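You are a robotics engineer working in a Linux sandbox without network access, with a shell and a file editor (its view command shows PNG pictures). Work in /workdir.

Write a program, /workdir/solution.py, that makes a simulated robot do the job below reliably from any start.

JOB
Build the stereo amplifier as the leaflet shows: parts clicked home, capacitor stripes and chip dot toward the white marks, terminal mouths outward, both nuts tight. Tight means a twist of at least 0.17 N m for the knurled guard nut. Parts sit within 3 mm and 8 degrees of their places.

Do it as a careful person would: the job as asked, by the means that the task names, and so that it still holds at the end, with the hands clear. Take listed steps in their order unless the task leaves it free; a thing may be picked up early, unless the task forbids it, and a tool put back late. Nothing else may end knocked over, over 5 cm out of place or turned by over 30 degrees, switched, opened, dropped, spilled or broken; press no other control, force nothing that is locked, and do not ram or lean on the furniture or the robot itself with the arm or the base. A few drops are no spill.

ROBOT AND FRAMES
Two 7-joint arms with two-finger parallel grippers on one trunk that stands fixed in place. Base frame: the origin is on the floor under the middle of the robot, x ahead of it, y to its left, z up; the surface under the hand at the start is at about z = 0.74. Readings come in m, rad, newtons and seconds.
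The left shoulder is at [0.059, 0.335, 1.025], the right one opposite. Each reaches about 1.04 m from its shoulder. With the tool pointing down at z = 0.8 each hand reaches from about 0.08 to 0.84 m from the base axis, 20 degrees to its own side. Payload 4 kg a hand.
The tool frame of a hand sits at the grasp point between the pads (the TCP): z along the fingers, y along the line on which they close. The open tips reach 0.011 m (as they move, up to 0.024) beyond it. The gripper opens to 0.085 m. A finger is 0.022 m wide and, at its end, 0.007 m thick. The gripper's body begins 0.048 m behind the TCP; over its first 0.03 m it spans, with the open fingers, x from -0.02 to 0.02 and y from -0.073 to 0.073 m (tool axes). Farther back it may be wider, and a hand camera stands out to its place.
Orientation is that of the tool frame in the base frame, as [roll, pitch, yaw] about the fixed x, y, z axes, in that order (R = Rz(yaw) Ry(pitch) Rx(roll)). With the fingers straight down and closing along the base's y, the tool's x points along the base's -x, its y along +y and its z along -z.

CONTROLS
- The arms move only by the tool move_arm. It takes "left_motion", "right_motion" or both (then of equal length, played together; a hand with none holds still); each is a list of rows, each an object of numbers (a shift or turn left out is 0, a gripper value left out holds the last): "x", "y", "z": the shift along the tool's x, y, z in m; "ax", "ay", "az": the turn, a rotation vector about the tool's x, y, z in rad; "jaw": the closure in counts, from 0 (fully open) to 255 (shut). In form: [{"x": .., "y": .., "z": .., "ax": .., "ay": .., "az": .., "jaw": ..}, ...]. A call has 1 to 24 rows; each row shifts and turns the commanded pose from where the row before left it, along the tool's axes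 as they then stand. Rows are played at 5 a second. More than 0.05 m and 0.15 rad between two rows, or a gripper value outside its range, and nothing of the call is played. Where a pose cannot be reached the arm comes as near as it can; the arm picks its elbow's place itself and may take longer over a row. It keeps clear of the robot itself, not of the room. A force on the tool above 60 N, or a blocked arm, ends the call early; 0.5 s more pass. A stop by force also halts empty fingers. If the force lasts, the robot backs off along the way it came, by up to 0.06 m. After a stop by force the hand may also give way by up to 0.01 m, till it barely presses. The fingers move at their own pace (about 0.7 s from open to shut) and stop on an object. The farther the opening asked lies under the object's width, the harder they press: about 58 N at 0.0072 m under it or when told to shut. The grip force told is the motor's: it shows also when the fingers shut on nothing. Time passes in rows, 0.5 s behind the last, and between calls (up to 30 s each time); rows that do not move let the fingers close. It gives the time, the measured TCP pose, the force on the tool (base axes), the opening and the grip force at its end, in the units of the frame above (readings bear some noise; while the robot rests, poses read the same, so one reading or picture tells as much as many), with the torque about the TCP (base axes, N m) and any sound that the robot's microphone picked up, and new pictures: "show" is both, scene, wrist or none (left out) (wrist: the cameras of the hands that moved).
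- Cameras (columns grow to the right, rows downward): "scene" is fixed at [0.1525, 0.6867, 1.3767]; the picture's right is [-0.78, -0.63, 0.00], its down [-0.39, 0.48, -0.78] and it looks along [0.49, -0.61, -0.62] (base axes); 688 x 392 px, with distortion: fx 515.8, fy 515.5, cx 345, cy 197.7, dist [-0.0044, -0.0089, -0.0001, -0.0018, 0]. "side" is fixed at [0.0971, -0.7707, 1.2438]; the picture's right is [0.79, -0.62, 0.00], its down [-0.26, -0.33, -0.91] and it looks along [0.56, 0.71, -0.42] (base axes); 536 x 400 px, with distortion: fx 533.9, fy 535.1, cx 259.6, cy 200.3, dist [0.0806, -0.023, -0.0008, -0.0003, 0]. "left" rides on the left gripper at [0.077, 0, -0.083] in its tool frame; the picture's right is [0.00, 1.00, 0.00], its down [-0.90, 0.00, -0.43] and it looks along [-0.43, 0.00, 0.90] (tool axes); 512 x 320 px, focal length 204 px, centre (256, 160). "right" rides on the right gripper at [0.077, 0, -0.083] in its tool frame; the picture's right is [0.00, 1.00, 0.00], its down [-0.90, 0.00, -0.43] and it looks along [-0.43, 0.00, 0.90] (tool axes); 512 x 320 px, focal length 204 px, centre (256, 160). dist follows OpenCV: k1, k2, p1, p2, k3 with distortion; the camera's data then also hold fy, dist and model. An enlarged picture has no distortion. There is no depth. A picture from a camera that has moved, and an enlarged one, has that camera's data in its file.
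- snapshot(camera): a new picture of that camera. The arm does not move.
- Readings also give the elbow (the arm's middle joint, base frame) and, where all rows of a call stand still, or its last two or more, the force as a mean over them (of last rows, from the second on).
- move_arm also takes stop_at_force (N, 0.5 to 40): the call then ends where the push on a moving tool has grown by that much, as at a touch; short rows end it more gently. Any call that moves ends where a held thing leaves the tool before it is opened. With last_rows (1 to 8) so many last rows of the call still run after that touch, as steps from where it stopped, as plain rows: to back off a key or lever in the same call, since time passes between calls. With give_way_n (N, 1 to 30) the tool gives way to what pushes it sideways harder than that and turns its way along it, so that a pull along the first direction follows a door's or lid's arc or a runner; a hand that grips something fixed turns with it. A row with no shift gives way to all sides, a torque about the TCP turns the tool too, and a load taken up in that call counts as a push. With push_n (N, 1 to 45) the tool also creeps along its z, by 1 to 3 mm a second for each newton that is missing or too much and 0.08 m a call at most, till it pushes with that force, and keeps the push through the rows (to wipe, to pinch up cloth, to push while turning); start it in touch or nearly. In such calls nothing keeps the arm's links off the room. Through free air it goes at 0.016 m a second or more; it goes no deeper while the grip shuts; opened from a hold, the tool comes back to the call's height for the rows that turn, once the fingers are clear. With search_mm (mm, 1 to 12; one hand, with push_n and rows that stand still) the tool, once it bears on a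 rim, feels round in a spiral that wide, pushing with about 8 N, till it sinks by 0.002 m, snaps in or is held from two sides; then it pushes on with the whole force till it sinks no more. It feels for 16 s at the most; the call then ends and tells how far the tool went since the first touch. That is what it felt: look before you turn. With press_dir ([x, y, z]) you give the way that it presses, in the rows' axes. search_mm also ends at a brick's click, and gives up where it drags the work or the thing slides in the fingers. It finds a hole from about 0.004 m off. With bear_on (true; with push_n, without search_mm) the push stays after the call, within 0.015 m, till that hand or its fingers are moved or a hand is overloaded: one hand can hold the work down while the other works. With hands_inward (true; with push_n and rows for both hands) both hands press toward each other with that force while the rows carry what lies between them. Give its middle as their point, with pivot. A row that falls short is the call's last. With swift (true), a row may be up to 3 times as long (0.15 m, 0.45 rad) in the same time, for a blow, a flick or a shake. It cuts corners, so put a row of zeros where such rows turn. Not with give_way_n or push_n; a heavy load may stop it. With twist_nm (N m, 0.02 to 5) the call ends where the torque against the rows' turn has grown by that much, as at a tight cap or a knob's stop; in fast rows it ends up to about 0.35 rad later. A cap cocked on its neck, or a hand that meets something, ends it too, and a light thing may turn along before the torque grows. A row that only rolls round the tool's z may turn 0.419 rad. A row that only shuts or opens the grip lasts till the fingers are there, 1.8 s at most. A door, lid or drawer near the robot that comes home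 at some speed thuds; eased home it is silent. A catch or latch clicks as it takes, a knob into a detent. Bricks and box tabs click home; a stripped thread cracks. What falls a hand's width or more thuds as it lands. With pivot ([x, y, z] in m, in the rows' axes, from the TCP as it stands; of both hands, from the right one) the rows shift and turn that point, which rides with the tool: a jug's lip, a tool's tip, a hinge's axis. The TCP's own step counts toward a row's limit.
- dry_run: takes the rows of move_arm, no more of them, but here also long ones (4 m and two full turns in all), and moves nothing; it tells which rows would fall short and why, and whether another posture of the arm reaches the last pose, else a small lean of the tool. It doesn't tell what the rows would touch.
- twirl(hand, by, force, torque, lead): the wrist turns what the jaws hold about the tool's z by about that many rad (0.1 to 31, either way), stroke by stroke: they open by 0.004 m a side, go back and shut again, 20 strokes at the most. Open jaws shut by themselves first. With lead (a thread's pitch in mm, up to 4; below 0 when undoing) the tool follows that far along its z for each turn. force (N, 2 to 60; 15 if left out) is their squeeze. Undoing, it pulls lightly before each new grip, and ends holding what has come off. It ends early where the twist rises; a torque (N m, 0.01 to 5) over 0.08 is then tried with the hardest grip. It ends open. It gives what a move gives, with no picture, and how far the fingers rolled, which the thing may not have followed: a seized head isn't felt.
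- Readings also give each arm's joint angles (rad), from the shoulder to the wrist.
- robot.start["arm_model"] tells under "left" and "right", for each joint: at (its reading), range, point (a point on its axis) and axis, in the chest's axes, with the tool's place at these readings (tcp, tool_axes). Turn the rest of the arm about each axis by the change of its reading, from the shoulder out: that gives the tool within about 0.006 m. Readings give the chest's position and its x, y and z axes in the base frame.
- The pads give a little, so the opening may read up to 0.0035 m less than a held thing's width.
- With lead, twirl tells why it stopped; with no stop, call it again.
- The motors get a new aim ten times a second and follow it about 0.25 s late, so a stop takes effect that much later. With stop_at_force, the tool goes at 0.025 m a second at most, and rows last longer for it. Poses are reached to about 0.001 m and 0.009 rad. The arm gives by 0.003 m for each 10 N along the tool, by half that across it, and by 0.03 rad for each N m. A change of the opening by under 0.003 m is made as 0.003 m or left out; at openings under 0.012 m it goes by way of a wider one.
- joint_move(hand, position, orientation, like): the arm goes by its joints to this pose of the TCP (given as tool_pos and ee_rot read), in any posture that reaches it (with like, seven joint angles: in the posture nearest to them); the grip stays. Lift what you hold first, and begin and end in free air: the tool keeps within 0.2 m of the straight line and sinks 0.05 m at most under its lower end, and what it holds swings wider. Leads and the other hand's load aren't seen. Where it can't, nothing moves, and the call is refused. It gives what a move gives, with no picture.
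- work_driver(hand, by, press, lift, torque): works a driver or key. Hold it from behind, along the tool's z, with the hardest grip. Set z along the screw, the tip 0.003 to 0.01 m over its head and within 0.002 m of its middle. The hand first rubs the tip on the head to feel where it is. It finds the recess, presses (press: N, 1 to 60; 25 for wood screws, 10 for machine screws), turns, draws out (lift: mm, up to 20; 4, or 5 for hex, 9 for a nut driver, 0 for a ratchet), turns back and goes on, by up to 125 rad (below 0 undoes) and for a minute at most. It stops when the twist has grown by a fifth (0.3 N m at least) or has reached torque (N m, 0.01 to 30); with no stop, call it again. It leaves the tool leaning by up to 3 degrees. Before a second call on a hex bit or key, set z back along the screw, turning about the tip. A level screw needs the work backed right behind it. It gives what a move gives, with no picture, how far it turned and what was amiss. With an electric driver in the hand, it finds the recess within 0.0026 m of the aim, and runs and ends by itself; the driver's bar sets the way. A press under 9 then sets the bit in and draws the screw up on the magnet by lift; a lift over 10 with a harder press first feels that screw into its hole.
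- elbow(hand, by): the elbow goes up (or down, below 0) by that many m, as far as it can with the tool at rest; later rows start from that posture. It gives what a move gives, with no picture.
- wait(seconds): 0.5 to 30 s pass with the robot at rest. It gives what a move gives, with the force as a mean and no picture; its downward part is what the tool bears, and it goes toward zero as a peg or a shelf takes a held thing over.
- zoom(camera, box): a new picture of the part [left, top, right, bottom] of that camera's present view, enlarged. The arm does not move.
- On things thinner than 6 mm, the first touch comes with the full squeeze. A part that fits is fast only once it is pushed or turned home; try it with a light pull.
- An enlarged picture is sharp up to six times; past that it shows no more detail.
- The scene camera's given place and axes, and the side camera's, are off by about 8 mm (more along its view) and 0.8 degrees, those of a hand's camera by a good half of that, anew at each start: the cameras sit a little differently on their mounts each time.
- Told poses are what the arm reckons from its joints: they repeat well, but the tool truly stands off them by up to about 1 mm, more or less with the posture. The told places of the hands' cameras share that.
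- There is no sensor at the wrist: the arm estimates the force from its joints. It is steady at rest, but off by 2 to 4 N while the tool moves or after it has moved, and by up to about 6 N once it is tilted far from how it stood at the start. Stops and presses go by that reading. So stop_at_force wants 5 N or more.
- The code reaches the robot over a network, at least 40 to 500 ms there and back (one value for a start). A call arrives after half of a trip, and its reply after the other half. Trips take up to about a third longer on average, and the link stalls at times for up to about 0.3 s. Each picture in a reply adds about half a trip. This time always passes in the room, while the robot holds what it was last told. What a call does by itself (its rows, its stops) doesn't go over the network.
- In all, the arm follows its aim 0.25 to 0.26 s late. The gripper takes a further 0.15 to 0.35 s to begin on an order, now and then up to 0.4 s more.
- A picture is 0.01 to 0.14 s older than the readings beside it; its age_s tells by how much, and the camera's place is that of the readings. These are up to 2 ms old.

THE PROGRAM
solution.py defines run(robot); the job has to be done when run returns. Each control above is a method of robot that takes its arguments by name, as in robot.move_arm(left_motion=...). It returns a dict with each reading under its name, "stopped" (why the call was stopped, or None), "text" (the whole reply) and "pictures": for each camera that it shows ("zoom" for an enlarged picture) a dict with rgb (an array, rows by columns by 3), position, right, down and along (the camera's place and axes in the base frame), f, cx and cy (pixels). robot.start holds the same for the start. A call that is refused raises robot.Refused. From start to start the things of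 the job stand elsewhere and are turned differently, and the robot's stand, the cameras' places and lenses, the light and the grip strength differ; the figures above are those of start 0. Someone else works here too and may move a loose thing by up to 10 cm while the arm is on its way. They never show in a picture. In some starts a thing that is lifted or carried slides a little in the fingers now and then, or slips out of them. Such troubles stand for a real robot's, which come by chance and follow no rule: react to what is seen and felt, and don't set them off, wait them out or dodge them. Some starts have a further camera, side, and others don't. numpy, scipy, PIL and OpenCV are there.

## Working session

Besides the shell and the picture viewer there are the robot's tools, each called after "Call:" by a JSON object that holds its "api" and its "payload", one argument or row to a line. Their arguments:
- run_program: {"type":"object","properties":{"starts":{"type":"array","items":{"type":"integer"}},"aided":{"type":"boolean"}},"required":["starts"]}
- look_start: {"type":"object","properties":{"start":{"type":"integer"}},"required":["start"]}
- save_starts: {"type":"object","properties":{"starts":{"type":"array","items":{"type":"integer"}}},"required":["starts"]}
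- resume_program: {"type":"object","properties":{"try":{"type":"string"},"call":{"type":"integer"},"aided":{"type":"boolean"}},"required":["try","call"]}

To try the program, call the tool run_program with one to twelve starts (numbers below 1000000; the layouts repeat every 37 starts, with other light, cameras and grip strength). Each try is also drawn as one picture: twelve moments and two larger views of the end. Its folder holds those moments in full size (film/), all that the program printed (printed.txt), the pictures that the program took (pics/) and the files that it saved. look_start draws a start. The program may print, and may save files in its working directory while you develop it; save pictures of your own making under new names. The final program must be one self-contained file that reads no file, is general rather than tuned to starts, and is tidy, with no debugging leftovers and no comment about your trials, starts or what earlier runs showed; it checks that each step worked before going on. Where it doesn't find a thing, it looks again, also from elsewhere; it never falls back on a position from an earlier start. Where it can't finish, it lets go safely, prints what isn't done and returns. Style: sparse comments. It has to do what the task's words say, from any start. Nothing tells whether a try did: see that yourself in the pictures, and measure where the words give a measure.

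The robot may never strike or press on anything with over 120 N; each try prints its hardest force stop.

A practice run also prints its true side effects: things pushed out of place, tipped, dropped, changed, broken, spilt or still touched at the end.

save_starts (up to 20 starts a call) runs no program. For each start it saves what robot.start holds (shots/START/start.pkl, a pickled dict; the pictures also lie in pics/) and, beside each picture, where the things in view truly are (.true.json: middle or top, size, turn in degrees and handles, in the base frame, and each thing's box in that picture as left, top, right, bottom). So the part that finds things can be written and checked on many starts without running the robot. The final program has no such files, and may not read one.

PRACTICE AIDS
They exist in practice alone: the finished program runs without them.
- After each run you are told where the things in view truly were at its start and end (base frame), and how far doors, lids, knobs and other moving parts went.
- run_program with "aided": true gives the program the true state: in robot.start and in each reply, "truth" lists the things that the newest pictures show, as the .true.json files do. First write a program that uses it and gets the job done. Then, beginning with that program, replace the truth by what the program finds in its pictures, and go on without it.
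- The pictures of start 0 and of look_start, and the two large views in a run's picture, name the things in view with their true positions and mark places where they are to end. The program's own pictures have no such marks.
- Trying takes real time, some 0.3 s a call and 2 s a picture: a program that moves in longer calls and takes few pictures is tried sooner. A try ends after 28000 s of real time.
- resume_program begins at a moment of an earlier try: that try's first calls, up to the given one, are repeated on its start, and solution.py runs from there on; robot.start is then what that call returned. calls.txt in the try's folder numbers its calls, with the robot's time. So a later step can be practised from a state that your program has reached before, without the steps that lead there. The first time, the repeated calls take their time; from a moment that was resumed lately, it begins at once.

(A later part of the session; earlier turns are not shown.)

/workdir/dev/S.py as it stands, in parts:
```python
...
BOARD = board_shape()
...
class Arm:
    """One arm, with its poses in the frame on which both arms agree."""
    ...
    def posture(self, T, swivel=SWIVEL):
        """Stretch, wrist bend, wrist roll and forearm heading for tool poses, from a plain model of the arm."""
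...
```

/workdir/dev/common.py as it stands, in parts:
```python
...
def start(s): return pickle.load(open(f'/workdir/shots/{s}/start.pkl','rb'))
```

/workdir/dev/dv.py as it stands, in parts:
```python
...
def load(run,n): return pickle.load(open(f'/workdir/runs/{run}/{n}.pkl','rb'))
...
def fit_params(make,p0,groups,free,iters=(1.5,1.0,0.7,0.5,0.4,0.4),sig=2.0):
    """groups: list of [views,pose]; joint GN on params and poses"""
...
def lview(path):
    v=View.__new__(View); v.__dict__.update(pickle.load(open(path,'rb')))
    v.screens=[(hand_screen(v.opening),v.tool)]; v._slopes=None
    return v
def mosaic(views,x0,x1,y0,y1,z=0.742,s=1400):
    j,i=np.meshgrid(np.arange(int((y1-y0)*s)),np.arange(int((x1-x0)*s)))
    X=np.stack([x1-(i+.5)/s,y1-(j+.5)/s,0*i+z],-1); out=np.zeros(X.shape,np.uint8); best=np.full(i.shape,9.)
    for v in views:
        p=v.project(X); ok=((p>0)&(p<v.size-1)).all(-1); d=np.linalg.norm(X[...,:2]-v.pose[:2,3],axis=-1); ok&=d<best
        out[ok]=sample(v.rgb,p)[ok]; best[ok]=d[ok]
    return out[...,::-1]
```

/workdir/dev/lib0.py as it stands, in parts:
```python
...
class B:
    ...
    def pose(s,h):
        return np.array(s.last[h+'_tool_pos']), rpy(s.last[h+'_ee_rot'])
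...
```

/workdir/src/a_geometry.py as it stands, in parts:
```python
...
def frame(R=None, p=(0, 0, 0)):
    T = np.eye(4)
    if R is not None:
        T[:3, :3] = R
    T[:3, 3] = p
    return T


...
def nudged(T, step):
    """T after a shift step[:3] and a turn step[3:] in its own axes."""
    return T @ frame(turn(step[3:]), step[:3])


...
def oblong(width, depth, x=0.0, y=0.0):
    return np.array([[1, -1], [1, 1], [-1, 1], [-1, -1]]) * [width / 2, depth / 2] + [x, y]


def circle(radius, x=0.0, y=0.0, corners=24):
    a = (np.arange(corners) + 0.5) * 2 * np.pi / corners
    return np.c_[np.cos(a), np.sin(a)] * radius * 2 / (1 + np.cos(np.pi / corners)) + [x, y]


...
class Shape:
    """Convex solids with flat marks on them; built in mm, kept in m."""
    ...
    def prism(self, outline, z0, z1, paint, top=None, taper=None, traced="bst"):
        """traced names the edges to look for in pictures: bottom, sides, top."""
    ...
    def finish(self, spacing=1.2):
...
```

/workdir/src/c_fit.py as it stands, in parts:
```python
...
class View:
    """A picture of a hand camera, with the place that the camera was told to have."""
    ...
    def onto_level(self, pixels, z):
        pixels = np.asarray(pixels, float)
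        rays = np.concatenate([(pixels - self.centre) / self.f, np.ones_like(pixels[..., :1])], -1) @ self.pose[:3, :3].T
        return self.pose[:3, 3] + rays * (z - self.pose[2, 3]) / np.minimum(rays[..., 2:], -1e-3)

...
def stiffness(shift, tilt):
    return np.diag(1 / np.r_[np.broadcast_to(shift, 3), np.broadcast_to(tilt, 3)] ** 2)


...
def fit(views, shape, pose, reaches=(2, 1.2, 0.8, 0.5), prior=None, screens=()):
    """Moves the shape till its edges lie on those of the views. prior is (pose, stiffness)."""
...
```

View /tmp/a.png

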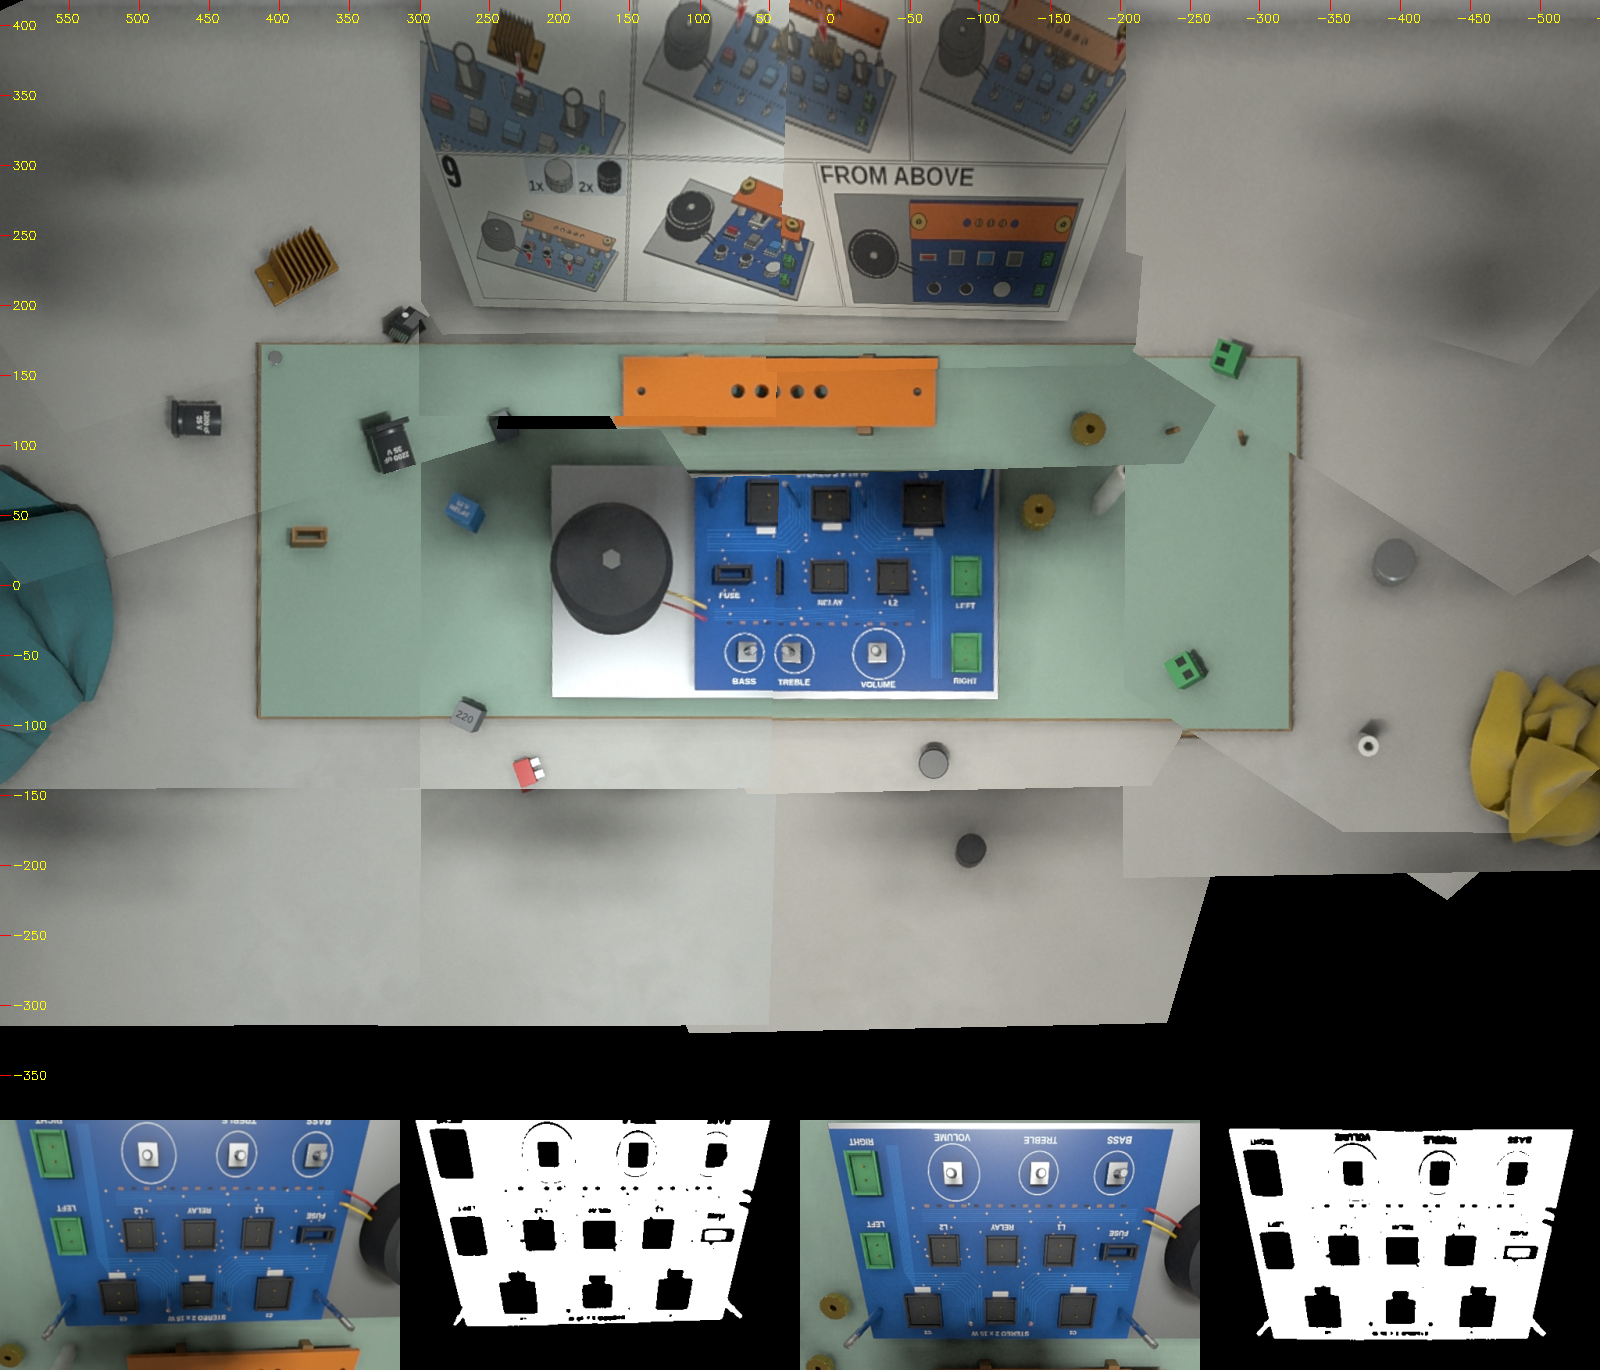

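```bash
cd /workdir
cd dev; python3 - <<'EOF'
from dv import *
# leaflet plane and fixtures from the earlier calibrated views
for run in ('005_start8','005_start10'):
    ba=load(run,'ba0'); V=[]
    for k in (0,1,2,8):
        v=View(load(run,f'cal_right_{k}')); v.pose=nudged(v.told,ba['right'][:6]); V.append(v)
    B=fit(V,BOARD,frame(p=[.570,.0036,.768])).pose
    def make(p):
        g=type('P',(),p); s=Shape()
        s.prism(oblong(46,218,g.px,g.py),g.pz-5,g.pz,'a')
        s.prism(circle(g.r,g.tx,g.ty),g.cz,g.tz,'a',traced='bs')
        s.prism(oblong(g.cw,318,0,46),g.cz-g.ct,g.cz,'a',traced='t')
        s.prism(oblong(g.m1-g.m0,736,(g.m0+g.m1)/2,46),-28,-20,'a',traced='t')
        return s.finish(2)
    P=dict(px=135,py=46,pz=-3,r=42,tx=5,ty=160,cz=-10,tz=25,cw=160,ct=10,m0=-93,m1=168)
    fit_params(make,P,[[V,B,(B,stiffness(1e-6,1e-6))]],[k for k in P if k!='ct'],(6,5,4,3,2,2,1,1),sig=4)
V=[lview(f) for f in sorted(glob.glob('../runs/007_start36/sv_0*.pkl'))]
sift=cv2.SIFT_create(); B=load('007_start36','boards')[0]
a,b=V[2],V[3]
ka,da=sift.detectAndCompute(a.rgb,None);kb,db=sift.detectAndCompute(b.rgb,None)
for s in (0,1,4,10,22):
    st=pickle.load(open(f'../shots/{s}/start.pkl','rb'))
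v=View(load('003_start0','leaf0')); w=[View(load('003_start0',n)) for n in ('leaf_00','leaf_10','leaf_01','leaf_11')]
# leaflet corners by hand in the start-0 scene and side pictures
st=pickle.load(open('../shots/0/start.pkl','rb')); sc=View(st['pictures']['scene']); sd=View(st['pictures']['side'])
print('left foot',sc.onto_level([271,207],0.74),'right foot',sd.onto_level([391,264],0.74),'left foot',sd.onto_level([246,195],0.74))
for v,px,y in ((sc,[200,64],-0.05+0.21),(sd,[460,107],-0.05-0.21)):
    r=np.r_[(np.array(px)-v.centre)/v.f,1]@v.pose[:3,:3].T; print('top',v.pose[:3,3]+r*(y-v.pose[1,3])/r[1])
print('prop end',sc.onto_level([205,172],0.74))
print('wall',sc.onto_level([100,228],0.74),sc.onto_level([445,38],0.74),'front',sc.onto_level([540,380],0.74),sc.onto_level([606,272],0.74))
for s in (1,7,9,5):
    st=pickle.load(open(f'../shots/{s}/start.pkl','rb')); print(s,st['pictures']['scene']['position'])
st=pickle.load(open('../shots/4/start.pkl','rb')); print(st['pictures']['scene']['position'])
EOF
```

```text
px=134.70 py=45.91 pz=-2.93 r=41.57(±0.06) tx=4.56 ty=166.56(±0.09) cz=-9.48 tz=25.03(±4.00) cw=159.35 m0=-92.83 m1=172.22
px=135.20(±4.00) py=45.97 pz=-3.26 r=41.43(±0.06) tx=4.42 ty=166.45(±0.09) cz=-9.61 tz=25.03(±4.00) cw=159.39 m0=-92.90 m1=171.78
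left foot [0.75143448 0.17622841 0.74      ] right foot [ 0.78731376 -0.27311667  0.74      ] left foot [0.76354492 0.12673576 0.74      ]
top [0.92254444 0.16       0.98078352]
top [ 0.95143411 -0.26        0.99612552]
prop end [0.94379275 0.18210683 0.74      ]
wall [0.95300549 0.41885458 0.74      ] [ 0.93339316 -0.79357842  0.74      ] front [0.19628548 0.20699404 0.74      ] [ 0.19104624 -0.0576893   0.74      ]
1 [0.3122 0.0249 1.8372]
7 [0.5216 0.062  1.882 ]
9 [ 0.2836 -0.0358  1.8221]
5 [0.2923 0.1838 1.867 ]
[0.9089 0.869  1.7738]
```

```bash
cd /workdir; ls; wc -l src/* dev/*.py
```

```text
dev
pics
runs
shots
solution.py
src
start0
  167 src/a_geometry.py
   78 src/b_shapes.py
  138 src/c_fit.py
  153 src/e_arm.py
  536 dev/S.py
   52 dev/ba0.py
    5 dev/build.py
    8 dev/common.py
   53 dev/dv.py
   42 dev/fitboard.py
   25 dev/fithand.py
   45 dev/lib0.py
   15 dev/mont.py
   87 dev/t_survey.py
 1404 total
```

```bash
cd /workdir; cat src/a_geometry.py src/b_shapes.py
```

```text
"""Builds the stereo amplifier of the leaflet with two arms and their hand cameras."""
import itertools
from collections import namedtuple

import cv2
import numpy as np
from scipy.optimize import least_squares
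from scipy.spatial.transform import Rotation

MM = 1e-3
DEG = np.pi / 180
EX, EY, EZ = np.eye(3)
HANDS = ("left", "right")


# ---------------------------------------------------------------- geometry

def unit(v):
    return v / np.maximum(np.linalg.norm(v, axis=-1, keepdims=True), 1e-12)


def turn(vector):
    return cv2.Rodrigues(np.asarray(vector, float))[0]


def turn_vector(R):
    return Rotation.from_matrix(R).as_rotvec()


def turn_onto(a, b):
    """The shortest turn that takes direction a to direction b."""
    axis = np.cross(a, b)
    if np.linalg.norm(axis) < 1e-9:
        axis = np.cross(a, EX if abs(a[0]) < 0.9 else EY)
    return turn(unit(axis) * angle(a, b))


def angle(a, b):
    return float(np.arccos(np.clip(np.dot(unit(a), unit(b)), -1, 1)))


def frame(R=None, p=(0, 0, 0)):
    T = np.eye(4)
    if R is not None:
        T[:3, :3] = R
    T[:3, 3] = p
    return T


def inverse(T):
    return frame(T[:3, :3].T, -T[:3, :3].T @ T[:3, 3])


def apply(T, points):
    return np.asarray(points) @ T[:3, :3].T + T[:3, 3]


def shifted(T, shift):
    return frame(T[:3, :3], T[:3, 3] + shift)


def nudged(T, step):
    """T after a shift step[:3] and a turn step[3:] in its own axes."""
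    return T @ frame(turn(step[3:]), step[:3])


def gap(A, B):
    """The step that takes A to B, as nudged() wants it."""
    D = inverse(A) @ B
    return np.r_[D[:3, 3], turn_vector(D[:3, :3])]


def spin(yaw):
    return turn(EZ * yaw)


DOWN = np.diag([-1.0, 1.0, -1.0])


def oblong(width, depth, x=0.0, y=0.0):
    return np.array([[1, -1], [1, 1], [-1, 1], [-1, -1]]) * [width / 2, depth / 2] + [x, y]


def circle(radius, x=0.0, y=0.0, corners=24):
    a = (np.arange(corners) + 0.5) * 2 * np.pi / corners
    return np.c_[np.cos(a), np.sin(a)] * radius * 2 / (1 + np.cos(np.pi / corners)) + [x, y]


def inside(outline, points):
    """Which of the plane points lie in a convex outline."""
    side = np.roll(outline, -1, 0) - outline
    d = points[:, None] - outline
    cross = side[:, 0] * d[..., 1] - side[:, 1] * d[..., 0]
    return (cross >= 0).all(1) | (cross <= 0).all(1)


class Shape:
    """Convex solids with flat marks on them; built in mm, kept in m."""

    def __init__(self):
        self.solids, self.faces, self.marks, self.lines, self.corners = [], [], [], [], []

    def prism(self, outline, z0, z1, paint, top=None, taper=None, traced="bst"):
        """traced names the edges to look for in pictures: bottom, sides, top."""
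        n = len(outline)
        low = np.c_[outline, np.full(n, z0)] * MM
        high = np.c_[outline if taper is None else taper, np.full(n, z1)] * MM
        normals = unit(np.cross(np.roll(low, -1, 0) - low, high - low))
        for i in range(n):
            j = (i + 1) % n
            self.faces.append((np.array([low[i], low[j], high[j], high[i]]), normals[i], paint))
            if "b" in traced:
                self.lines.append((low[i], low[j], normals[i], -EZ, False))
            if "t" in traced:
                self.lines.append((high[i], high[j], normals[i], EZ, False))
            if "s" in traced:
                self.lines.append((low[j], high[j], normals[i], normals[j], n > 8))
        self.faces += [(low, -EZ, paint), (high, EZ, top or paint)]
        keep = slice(None, None, 2 if n > 12 else 1)
        offsets = np.r_[(normals * low).sum(1)[keep], -z0 * MM, z1 * MM]
        self.solids.append((np.vstack([normals[keep], -EZ, EZ]), offsets - (n > 12) * 0.04 * np.ptp(low[:, 0])))
        self.corners.append(np.vstack([low, high]))
        return self

    def mark(self, outline, axis, level, paint, facing=1, traced=True):
        """A patch in the plane where coordinate `axis` equals level."""
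        points = np.insert(np.asarray(outline, float), axis, level, axis=1) * MM
        normal = np.eye(3)[axis] * facing
        self.marks.append((np.delete(points, axis, 1), axis, level * MM, normal, paint))
        if traced:
            self.lines += [(a, b, normal, normal, False) for a, b in zip(points, np.roll(points, -1, 0))]
        return self

    def finish(self, spacing=1.2):
        rows = []
        for a, b, n1, n2, smooth in self.lines:
            count = max(1, int(np.linalg.norm(b - a) / (spacing * MM)))
            rows += [np.r_[a + (b - a) * (k + 0.5) / count, unit(b - a), n1, n2, smooth] for k in range(count)]
        rows = np.array(rows).reshape(-1, 13)
        self.edge, self.tangent, self.side1, self.side2 = np.split(rows[:, :12], 4, axis=1)
        self.smooth = rows[:, 12] > 0
        self.hull = np.vstack(self.corners)
        self.low, self.high = self.hull.min(0), self.hull.max(0)
        self.middle = (self.low + self.high) / 2
        self.radius = np.linalg.norm(self.hull - self.middle, axis=1).max()
        return self

    def hides(self, points, eye, margin=-0.1 * MM):
        """Which points the solids hide from the eye; both in the shape's frame."""
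        hidden = np.zeros(len(points), bool)
        for normals, offsets in self.solids:
            start = points @ normals.T - offsets - margin
            rate = (eye - points) @ normals.T
            cut = -start / np.where(np.abs(rate) < 1e-12, 1e-12, rate)
            enter = np.where(rate < 0, cut, 0).max(1)
            leave = np.where(rate >= 0, cut, 1).min(1)
            hidden |= enter < leave
        return hidden

    def visible_edges(self, eye):
        """Indices of the edge points seen from the eye, and which of them are outline."""
        ray = unit(eye - self.edge)
        a, b = (ray * self.side1).sum(1), (ray * self.side2).sum(1)
        outline = (a > 0) != (b > 0)
        index = np.flatnonzero(outline | ((np.minimum(a, b) > 0.08) & ~self.smooth))
        index = index[~self.hides(self.edge[index], eye)]
        return index, outline[index]


# ---------------------------------------------------------------- the hand

SHUT, WIDE = 0.0, 0.085
FINGER = 11 * MM
CAMERA = frame(np.array([[0, -0.9028, -0.43], [1, 0, 0], [0, -0.43, 0.9028]]), [0.077, 0, -0.083])


def tip_depth(opening):
    """How far the finger tips reach beyond the TCP."""
    return np.sqrt(0.05715 ** 2 - (opening / 2 - 0.006) ** 2) - 0.03285


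def hand_boxes(opening):
    """Low and high corners of boxes round the hand's half on the +y side; the pad comes first."""
    t, h = tip_depth(opening) / MM, opening / 2 / MM
    boxes = np.array([
        (-11, h, t - 38, 11, h + 7.2, t), (-8, h + 7, t - 38, 8, h + 13, t - 7),
        (-19.5, h - 2, t - 52, 19.5, h + 19, t - 37), (-14, h + 10, t - 62, 14, h + 31, t - 42),
        (-20, -1, -95, 20, max(62, h + 31), t - 60), (-38, -1, -160, 38, 43, -88),
        (-45, -1, -330, 45, 45, -150), (70, -1, -114, 108, 17, -76), (38, -1, -125, 80, 8, -92),
        (-60, -1, -122, -38, 18, -80), (38, -1, -185, 88, 47, -142)]) * MM
    return boxes[:, :3], boxes[:, 3:]


def hand_screen(opening):
    """What of the hand can get before its own camera."""
    shape = Shape()
    for low, high in list(zip(*hand_boxes(opening)))[:5]:
        (x, y, _), (width, depth, _) = (low + high) / 2 / MM, (high - low) / MM
        for side in (1, -1):
            shape.prism(oblong(width, depth, x, side * y), low[2] / MM, high[2] / MM, "black", traced="")
    return shape


def pad_shape(opening):
    """The pads' light front faces and far edges, on which a hand camera is calibrated."""
    shape, t, h = Shape(), tip_depth(opening) / MM, opening / 2 / MM
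    for side in (1, -1):
        shape.mark(oblong(5.05, 34, side * (h + 4.0), t - 20.2), 0, 11, "grey")
        shape.lines.append((*np.array([[-11, side * h, t - 5], [-11, side * h, t - 36]]) * MM, EX, EX, False))
    shape.corners.append(np.zeros((1, 3)))
    return shape.finish(1.0)


# ---------------------------------------------------------------- the kit, in mm from the middle of the board's face

BOARD_SIZE = 150, 216
TABLE, MAT = -28 * MM, -20 * MM
POSTS, POST_TOP = ((48, 97), (48, -97)), 59
PINS, PIN_TOP = ((48, 22), (48, -22)), 26
SHAFTS, SHAFT_TOP = ((-50, 75), (-50, 25), (-50, -31)), 17
SOCKETS = (
    (48, 61, 28.1, 28.1, 5.8), (48, -61, 28.1, 28.1, 5.8), (48, 0, 21.2, 25.1, 5.8),
    (0, 43, 22.1, 22.1, 5.8), (0, -41, 22.1, 22.1, 5.8), (0, 1, 20.7, 24.0, 5.8),
    (0, -89.4, 25.5, 19.7, 5.8), (-50, -89.4, 25.5, 19.7, 5.8), (0, 85, 10.5, 24.1, 10))


def board_shape():
    shape = Shape().prism(oblong(*BOARD_SIZE), -1.6, 0, "blue", traced="t")
    for x, y, width, depth, height in SOCKETS:
        shape.prism(oblong(width, depth, x, y), 0, height, "black")
    for x, y in ((31, 61), (31, -61), (34.5, 0)):
        shape.mark(oblong(4.6, 12.5, x, y), 2, 0.3, "white")
    for k in range(17):
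        shape.mark(oblong(2.2, 3.4, -30.2, 85.1 - 8.52 * k), 2, 0.6, "white")
    for x, y in SHAFTS:
        shape.prism(oblong(12.7, 11.7, x, y), 0, 5.6, "silver", traced="t")
        shape.prism(circle(3, x, y, 12), 5.6, SHAFT_TOP, "silver", traced="s")
    for spots, radius, top in ((POSTS, 2.2, POST_TOP), (PINS, 1.5, PIN_TOP)):
        for x, y in spots:
            shape.prism(circle(radius, x, y, 12), 0, top, "silver", traced="s")
    return shape.finish(1.5)


BOARD = board_shape()
BOARD_RIM = Shape().prism(oblong(*BOARD_SIZE), -1.6, 0, "blue", traced="t").finish(2.5)
```

```bash
cd /workdir; cat src/c_fit.py src/e_arm.py
```

```text
# ---------------------------------------------------------------- pictures and edge fits

class View:
    """A picture of a hand camera, with the place that the camera was told to have."""

    def __init__(self, picture, hand=None, opening=None):
        self.rgb = np.asarray(picture["rgb"])
        self.f = float(picture["f"])
        self.centre = np.array([picture["cx"], picture["cy"]]) - 0.5
        self.size = np.array(self.rgb.shape[1::-1])
        axes = np.stack([picture["right"], picture["down"], picture["along"]], 1)
        self.told = frame(Rotation.from_matrix(axes).as_matrix(), picture["position"])
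        self.pose = self.told
        self.hand, self.opening = hand, opening
        self.screens = []
        self._slopes = None

    @property
    def slopes(self):
        if self._slopes is None:
            image = cv2.GaussianBlur(self.rgb.astype(np.float32), (0, 0), 0.9)
            image /= max(np.percentile(image, 75), 25.0)
            self._slopes = [cv2.Sobel(image, -1, dx, 1 - dx, scale=1 / 8) for dx in (1, 0)]
        return self._slopes

    def project(self, points):
        local = (np.asarray(points) - self.pose[:3, 3]) @ self.pose[:3, :3]
        return self.centre + self.f * local[..., :2] / np.maximum(local[..., 2:], 1e-3)

    def onto_level(self, pixels, z):
        pixels = np.asarray(pixels, float)
        rays = np.concatenate([(pixels - self.centre) / self.f, np.ones_like(pixels[..., :1])], -1) @ self.pose[:3, :3].T
        return self.pose[:3, 3] + rays * (z - self.pose[2, 3]) / np.minimum(rays[..., 2:], -1e-3)

    def scale(self, point):
        """Pixels per metre at a point."""
        return self.f / max((point - self.pose[:3, 3]) @ self.pose[:3, 2], 1e-3)

    def shows(self, points, border=3, screens=()):
        """Which points lie in the picture with no known thing before them."""
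        pixels = self.project(points)
        seen = ((pixels > border) & (pixels < self.size - 1 - border)).all(-1)
        for shape, pose in [*self.screens, *screens]:
            back = inverse(pose)
            seen[seen] = ~shape.hides(apply(back, points[seen]), apply(back, self.pose[:3, 3]), 0.3 * MM)
        return seen


def sample(image, pixels):
    pixels = np.asarray(pixels, np.float32)
    return cv2.remap(image, pixels[..., 0], pixels[..., 1], cv2.INTER_LINEAR, borderMode=cv2.BORDER_REPLICATE)


class Edges:
    """The visible edge points of a shape in a view, each matched to an edge in the picture."""

    def __init__(self, view, shape, pose, reach, screens=()):
        index, outline = shape.visible_edges(apply(inverse(pose), view.pose[:3, 3]))
        seen = view.shows(apply(pose, shape.edge[index]), screens=screens)
        self.view, self.index, self.outline = view, index[seen], outline[seen]
        self.points = shape.edge[self.index]
        self.normals = self.found = np.zeros((0, 2))
        self.strength = self.scale = np.zeros(0)
        if len(self.points):
            self.match(pose, shape.tangent[self.index], reach)

    def match(self, pose, tangents, reach):
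        view = self.view
        world = apply(pose, self.points)
        pixels = view.project(world)
        along = unit(view.project(apply(pose, self.points + tangents * 1e-4)) - pixels)
        self.normals = along @ np.array([[0.0, 1.0], [-1.0, 0.0]])
        self.scale = view.f / np.maximum((world - view.pose[:3, 3]) @ view.pose[:3, 2], 1e-2)
        span = max(2.0, reach * np.median(self.scale))
        steps = np.arange(-np.ceil(span) - 1, np.ceil(span) + 2)
        at = pixels[:, None] + steps[:, None] * self.normals[:, None]
        gx, gy = (sample(image, at) for image in view.slopes)
        nx, ny = self.normals[:, 0, None, None], self.normals[:, 1, None, None]
        across = np.linalg.norm(gx * nx + gy * ny, axis=2)
        clean = np.maximum(across - np.linalg.norm(gy * nx - gx * ny, axis=2), 0)[:, 1:-1]
        before, here, after = across[:, :-2], across[:, 1:-1], across[:, 2:]
        strength = np.where((here >= before) & (here > after), clean ** 2 / (clean ** 2 + 0.018 ** 2), 0)
        best = (strength * (0.5 + clean) * np.exp(-(steps[1:-1] / span) ** 2)).argmax(1)
        pick = np.arange(len(best)), best
        bend = np.minimum(before[pick] - 2 * here[pick] + after[pick], -1e-6)
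        offset = steps[1:-1][best] + np.clip(0.5 * (before[pick] - after[pick]) / bend, -0.5, 0.5)
        self.found = pixels + offset[:, None] * self.normals
        self.strength = strength[pick]

    def misses(self, pose):
        """How far each matched edge lies from the shape's, in m at the shape."""
        pixels = self.view.project(apply(pose, self.points))
        return ((self.found - pixels) * self.normals).sum(1) / self.scale

    def rates(self, pose):
        """How the edges move in the picture with a step of the shape."""
        relative = inverse(self.view.pose) @ pose
        local = apply(relative, self.points)
        way = np.c_[self.normals, -(self.normals * local[:, :2]).sum(1) / np.maximum(local[:, 2], 1e-2)]
        own = way @ relative[:3, :3]
        return np.c_[own, np.cross(self.points, own)]

    def weights(self, misses, tolerance):
        tolerance = np.maximum(tolerance, 0.6 / self.scale)
        return self.strength / (1 + (misses / tolerance) ** 2) ** 2 / (0.2 * MM) ** 2

    def support(self, pose, tolerance=0.35 * MM):
        tolerance = np.maximum(tolerance, 1.2 / self.scale)
        return self.strength * np.exp(-0.5 * (self.misses(pose) / tolerance) ** 2)


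def stiffness(shift, tilt):
    return np.diag(1 / np.r_[np.broadcast_to(shift, 3), np.broadcast_to(tilt, 3)] ** 2)


Fit = namedtuple("Fit", "pose support information")


def fit(views, shape, pose, reaches=(2, 1.2, 0.8, 0.5), prior=None, screens=()):
    """Moves the shape till its edges lie on those of the views. prior is (pose, stiffness)."""
    damping = stiffness(2 * MM, 0.15)
    for reach in reaches:
        matches = [Edges(view, shape, pose, reach * MM, screens) for view in views]
        for tolerance in (0.8, 0.5, 0.35):
            H, g = damping.copy(), np.zeros(6)
            if prior is not None:
                H += prior[1]
                g += prior[1] @ gap(pose, prior[0])
            for edges in matches:
                J, misses = edges.rates(pose), edges.misses(pose)
                w = edges.weights(misses, reach * MM * tolerance)
                H += J.T @ (J * w[:, None])
                g += J.T @ (w * misses)
            pose = nudged(pose, np.linalg.solve(H, g))
    support = np.concatenate([edges.support(pose) for edges in matches])
    return Fit(pose, float(support.sum() / max(len(support), 20)), H)


# ---------------------------------------------------------------- the arms

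class Trouble(Exception):
    """A step didn't work out; the caller looks again and tries anew."""


def lean_and_yaw(R):
    lean = turn_onto(-EZ, R[:, 2])
    flat = lean.T @ R @ DOWN
    return turn_vector(lean), np.arctan2(flat[1, 0], flat[0, 0])


def wrapped(a):
    return (a + np.pi) % (2 * np.pi) - np.pi


def line(A, B, yaw_change=None, step=0.04):
    """Poses from A to B, near enough to each other to be played as rows."""
    (lean0, yaw0), (lean1, yaw1) = lean_and_yaw(A[:3, :3]), lean_and_yaw(B[:3, :3])
    change = wrapped(yaw1 - yaw0) if yaw_change is None else yaw_change
    shift = B[:3, 3] - A[:3, 3]
    turning = np.hypot(abs(change) * 1.25 + 1e-9, np.linalg.norm(lean1 - lean0)) if lean0 @ lean0 + lean1 @ lean1 < 0.01 \
        else abs(change) + np.linalg.norm(lean1 - lean0)
    count = int(max(np.linalg.norm(shift) / step, turning / 0.14)) + 1
    return [frame(turn(lean0 + (lean1 - lean0) * t) @ spin(yaw0 + change * t) @ DOWN, A[:3, 3] + shift * t)
            for t in np.arange(1, count + 1) / count]


class Arm:
    """One arm, with its poses in the frame on which both arms agree."""
    UPPER, FORE, WRIST, SWIVEL = 0.421, 0.314, 0.3095, 0.45

    def __init__(self, robot, hand):
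        self.robot, self.hand = robot, hand
        self.side = 1 if hand == "left" else -1
        start = robot.start
        self.shoulder = np.array(start["chest position"]) + np.array(start["arm_model"][hand]["point"][1])
        self.agreed, self.mount = np.eye(4), np.eye(4)
        self.note(start)
        self.aim = self.tool
        self.camera = inverse(self.tool) @ View(start["pictures"][hand]).told
        lens = start["pictures"][hand]
        self.f, self.centre = lens["f"], np.array([lens["cx"], lens["cy"]])
        self.size = np.array(lens["rgb"].shape[1::-1])
        self.asked = WIDE

    def note(self, reply):
        hand = self.hand
        self.reply = reply
        told = frame(Rotation.from_euler("xyz", reply[hand + "_ee_rot"]).as_matrix(), reply[hand + "_tool_pos"])
        self.tool = self.agreed @ told
        self.opening = reply[hand + "_gripper_width"]
        self.joints = np.array(reply[hand + "_joint angles"])
        self.elbow = np.array(reply[hand + "_elbow"])
        self.force = np.array(reply.get(hand + "_mean force", reply[hand + "_force"]))
        return reply

    def agree(self, correction):
        self.agreed = correction @ self.agreed
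        self.tool, self.aim = correction @ self.tool, correction @ self.aim

    def elbow_circle(self, wrist):
        span = wrist - self.shoulder
        distance = np.linalg.norm(span, axis=-1)
        u = span / distance[..., None]
        up = unit(EZ - u * u[..., 2:])
        cos = np.clip((self.UPPER ** 2 + distance ** 2 - self.FORE ** 2) / (2 * self.UPPER * distance), -1, 1)
        return distance, u * cos[..., None], up, self.side * np.cross(up, u), np.sqrt(1 - cos ** 2)[..., None]

    def swivel(self):
        _, _, up, out, _ = self.elbow_circle(self.tool[:3, 3] - self.WRIST * self.tool[:3, 2])
        return np.arctan2((self.elbow - self.shoulder) @ out, (self.elbow - self.shoulder) @ up)

    def posture(self, T, swivel=SWIVEL):
        """Stretch, wrist bend, wrist roll and forearm heading for tool poses, from a plain model of the arm."""
        y, z = T[..., :3, 1], T[..., :3, 2]
        wrist = T[..., :3, 3] - self.WRIST * z
        distance, forward, up, out, sin = self.elbow_circle(wrist)
        fore = unit(wrist - self.shoulder - self.UPPER * (forward + sin * (np.cos(swivel) * up + np.sin(swivel) * out)))
        hinge = unit(np.cross(fore, z))
        roll = wrapped(np.pi + self.side * np.arctan2((np.cross(hinge, y) * z).sum(-1), (hinge * y).sum(-1)))
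        return distance, np.arccos(np.clip((fore * z).sum(-1), -1, 1)), roll

    def strain(self, T):
        """0 for a pose that is easy to take, 1 and more for one that is likely out of reach."""
        distance, bend, roll = self.posture(T)
        wrist = T[..., :3, 3] - self.WRIST * T[..., :3, 2]
        return np.max([0 * distance, (distance - 0.67) / 0.058, (0.40 - distance) / 0.08, (bend - 1.7) / 0.27,
                       (0.5 - bend) / 0.25, (np.abs(roll) - 2.5) / 0.42, (0.26 - wrist[..., 0]) / 0.08], 0)

    def rows(self, poses, start=None):
        rows, before = [], self.aim if start is None else start
        for pose in poses:
            rows.append(dict(zip(("x", "y", "z", "ax", "ay", "az"), map(float, gap(before, pose)))))
            before = pose
        return rows

    def reaches(self, poses):
        """Whether the arm can follow the poses from where it is."""
        poses = poses[::-1][::len(poses) // 24 + 1][::-1]
        try:
            return "fall short" not in self.robot.dry_run(**{self.hand + "_motion": self.rows(poses)})["text"]
        except self.robot.Refused:
            return False

    def play(self, poses, opening=None, **options):
        """Follows the poses; gives the last reply, early if a call was stopped."""
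        for first in range(0, len(poses), 24):
            part = poses[first:first + 24]
            rows = self.rows(part)
            if opening is not None and first == 0:
                self.asked = float(np.clip(opening, SHUT, WIDE))
                rows[0]["jaw"] = int(round(np.interp(self.asked, [0, 0.0088, 0.0285, 0.0525, 0.085], [255, 230, 170, 100, 0])))
            reply = self.note(self.robot.move_arm(**{self.hand + "_motion": rows}, **options))
            self.aim = part[-1]
            if reply["stopped"] or "out of reach" in reply["text"]:
                self.aim = self.tool
                break
        return reply

    def follow(self, poses, opening=None):
        reply = self.play(poses, opening)
        if reply["stopped"] or np.linalg.norm(self.tool[:3, 3] - poses[-1][:3, 3]) > 0.01:
            self.aim = self.tool
            raise Trouble(f"the {self.hand} hand didn't get where it should: {reply['stopped']}")

    def grip(self, opening):
        return self.play([self.aim], opening)

    def rest(self, seconds=0.5):
        return self.note(self.robot.wait(seconds=seconds))

    def photo(self, point=None, width=None):
        """An enlarged picture, about `width` wide at the point; the whole picture without one."""
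        if point is None:
            picture = self.robot.snapshot(camera=self.hand)["pictures"][self.hand]
        else:
            local = apply(inverse(self.tool @ self.camera @ self.mount), point)
            wide = int(np.clip(self.f * width / local[2], 88, self.size[0])) // 8 * 8
            box = np.array([wide, wide * self.size[1] // self.size[0]])
            corner = np.clip(self.centre + self.f * local[:2] / local[2] - box / 2, 0, self.size - box).astype(int)
            picture = self.robot.zoom(camera=self.hand, box=[*map(int, corner), *map(int, corner + box)])["pictures"]["zoom"]
        view = View(picture, self.hand, self.opening)
        view.told = self.agreed @ view.told
        return self.placed(view)

    def placed(self, view):
        view.pose = view.told @ self.mount
        view.tool = view.told @ inverse(self.camera)
        view.screens = [(hand_screen(view.opening), view.tool)]
        return view
```

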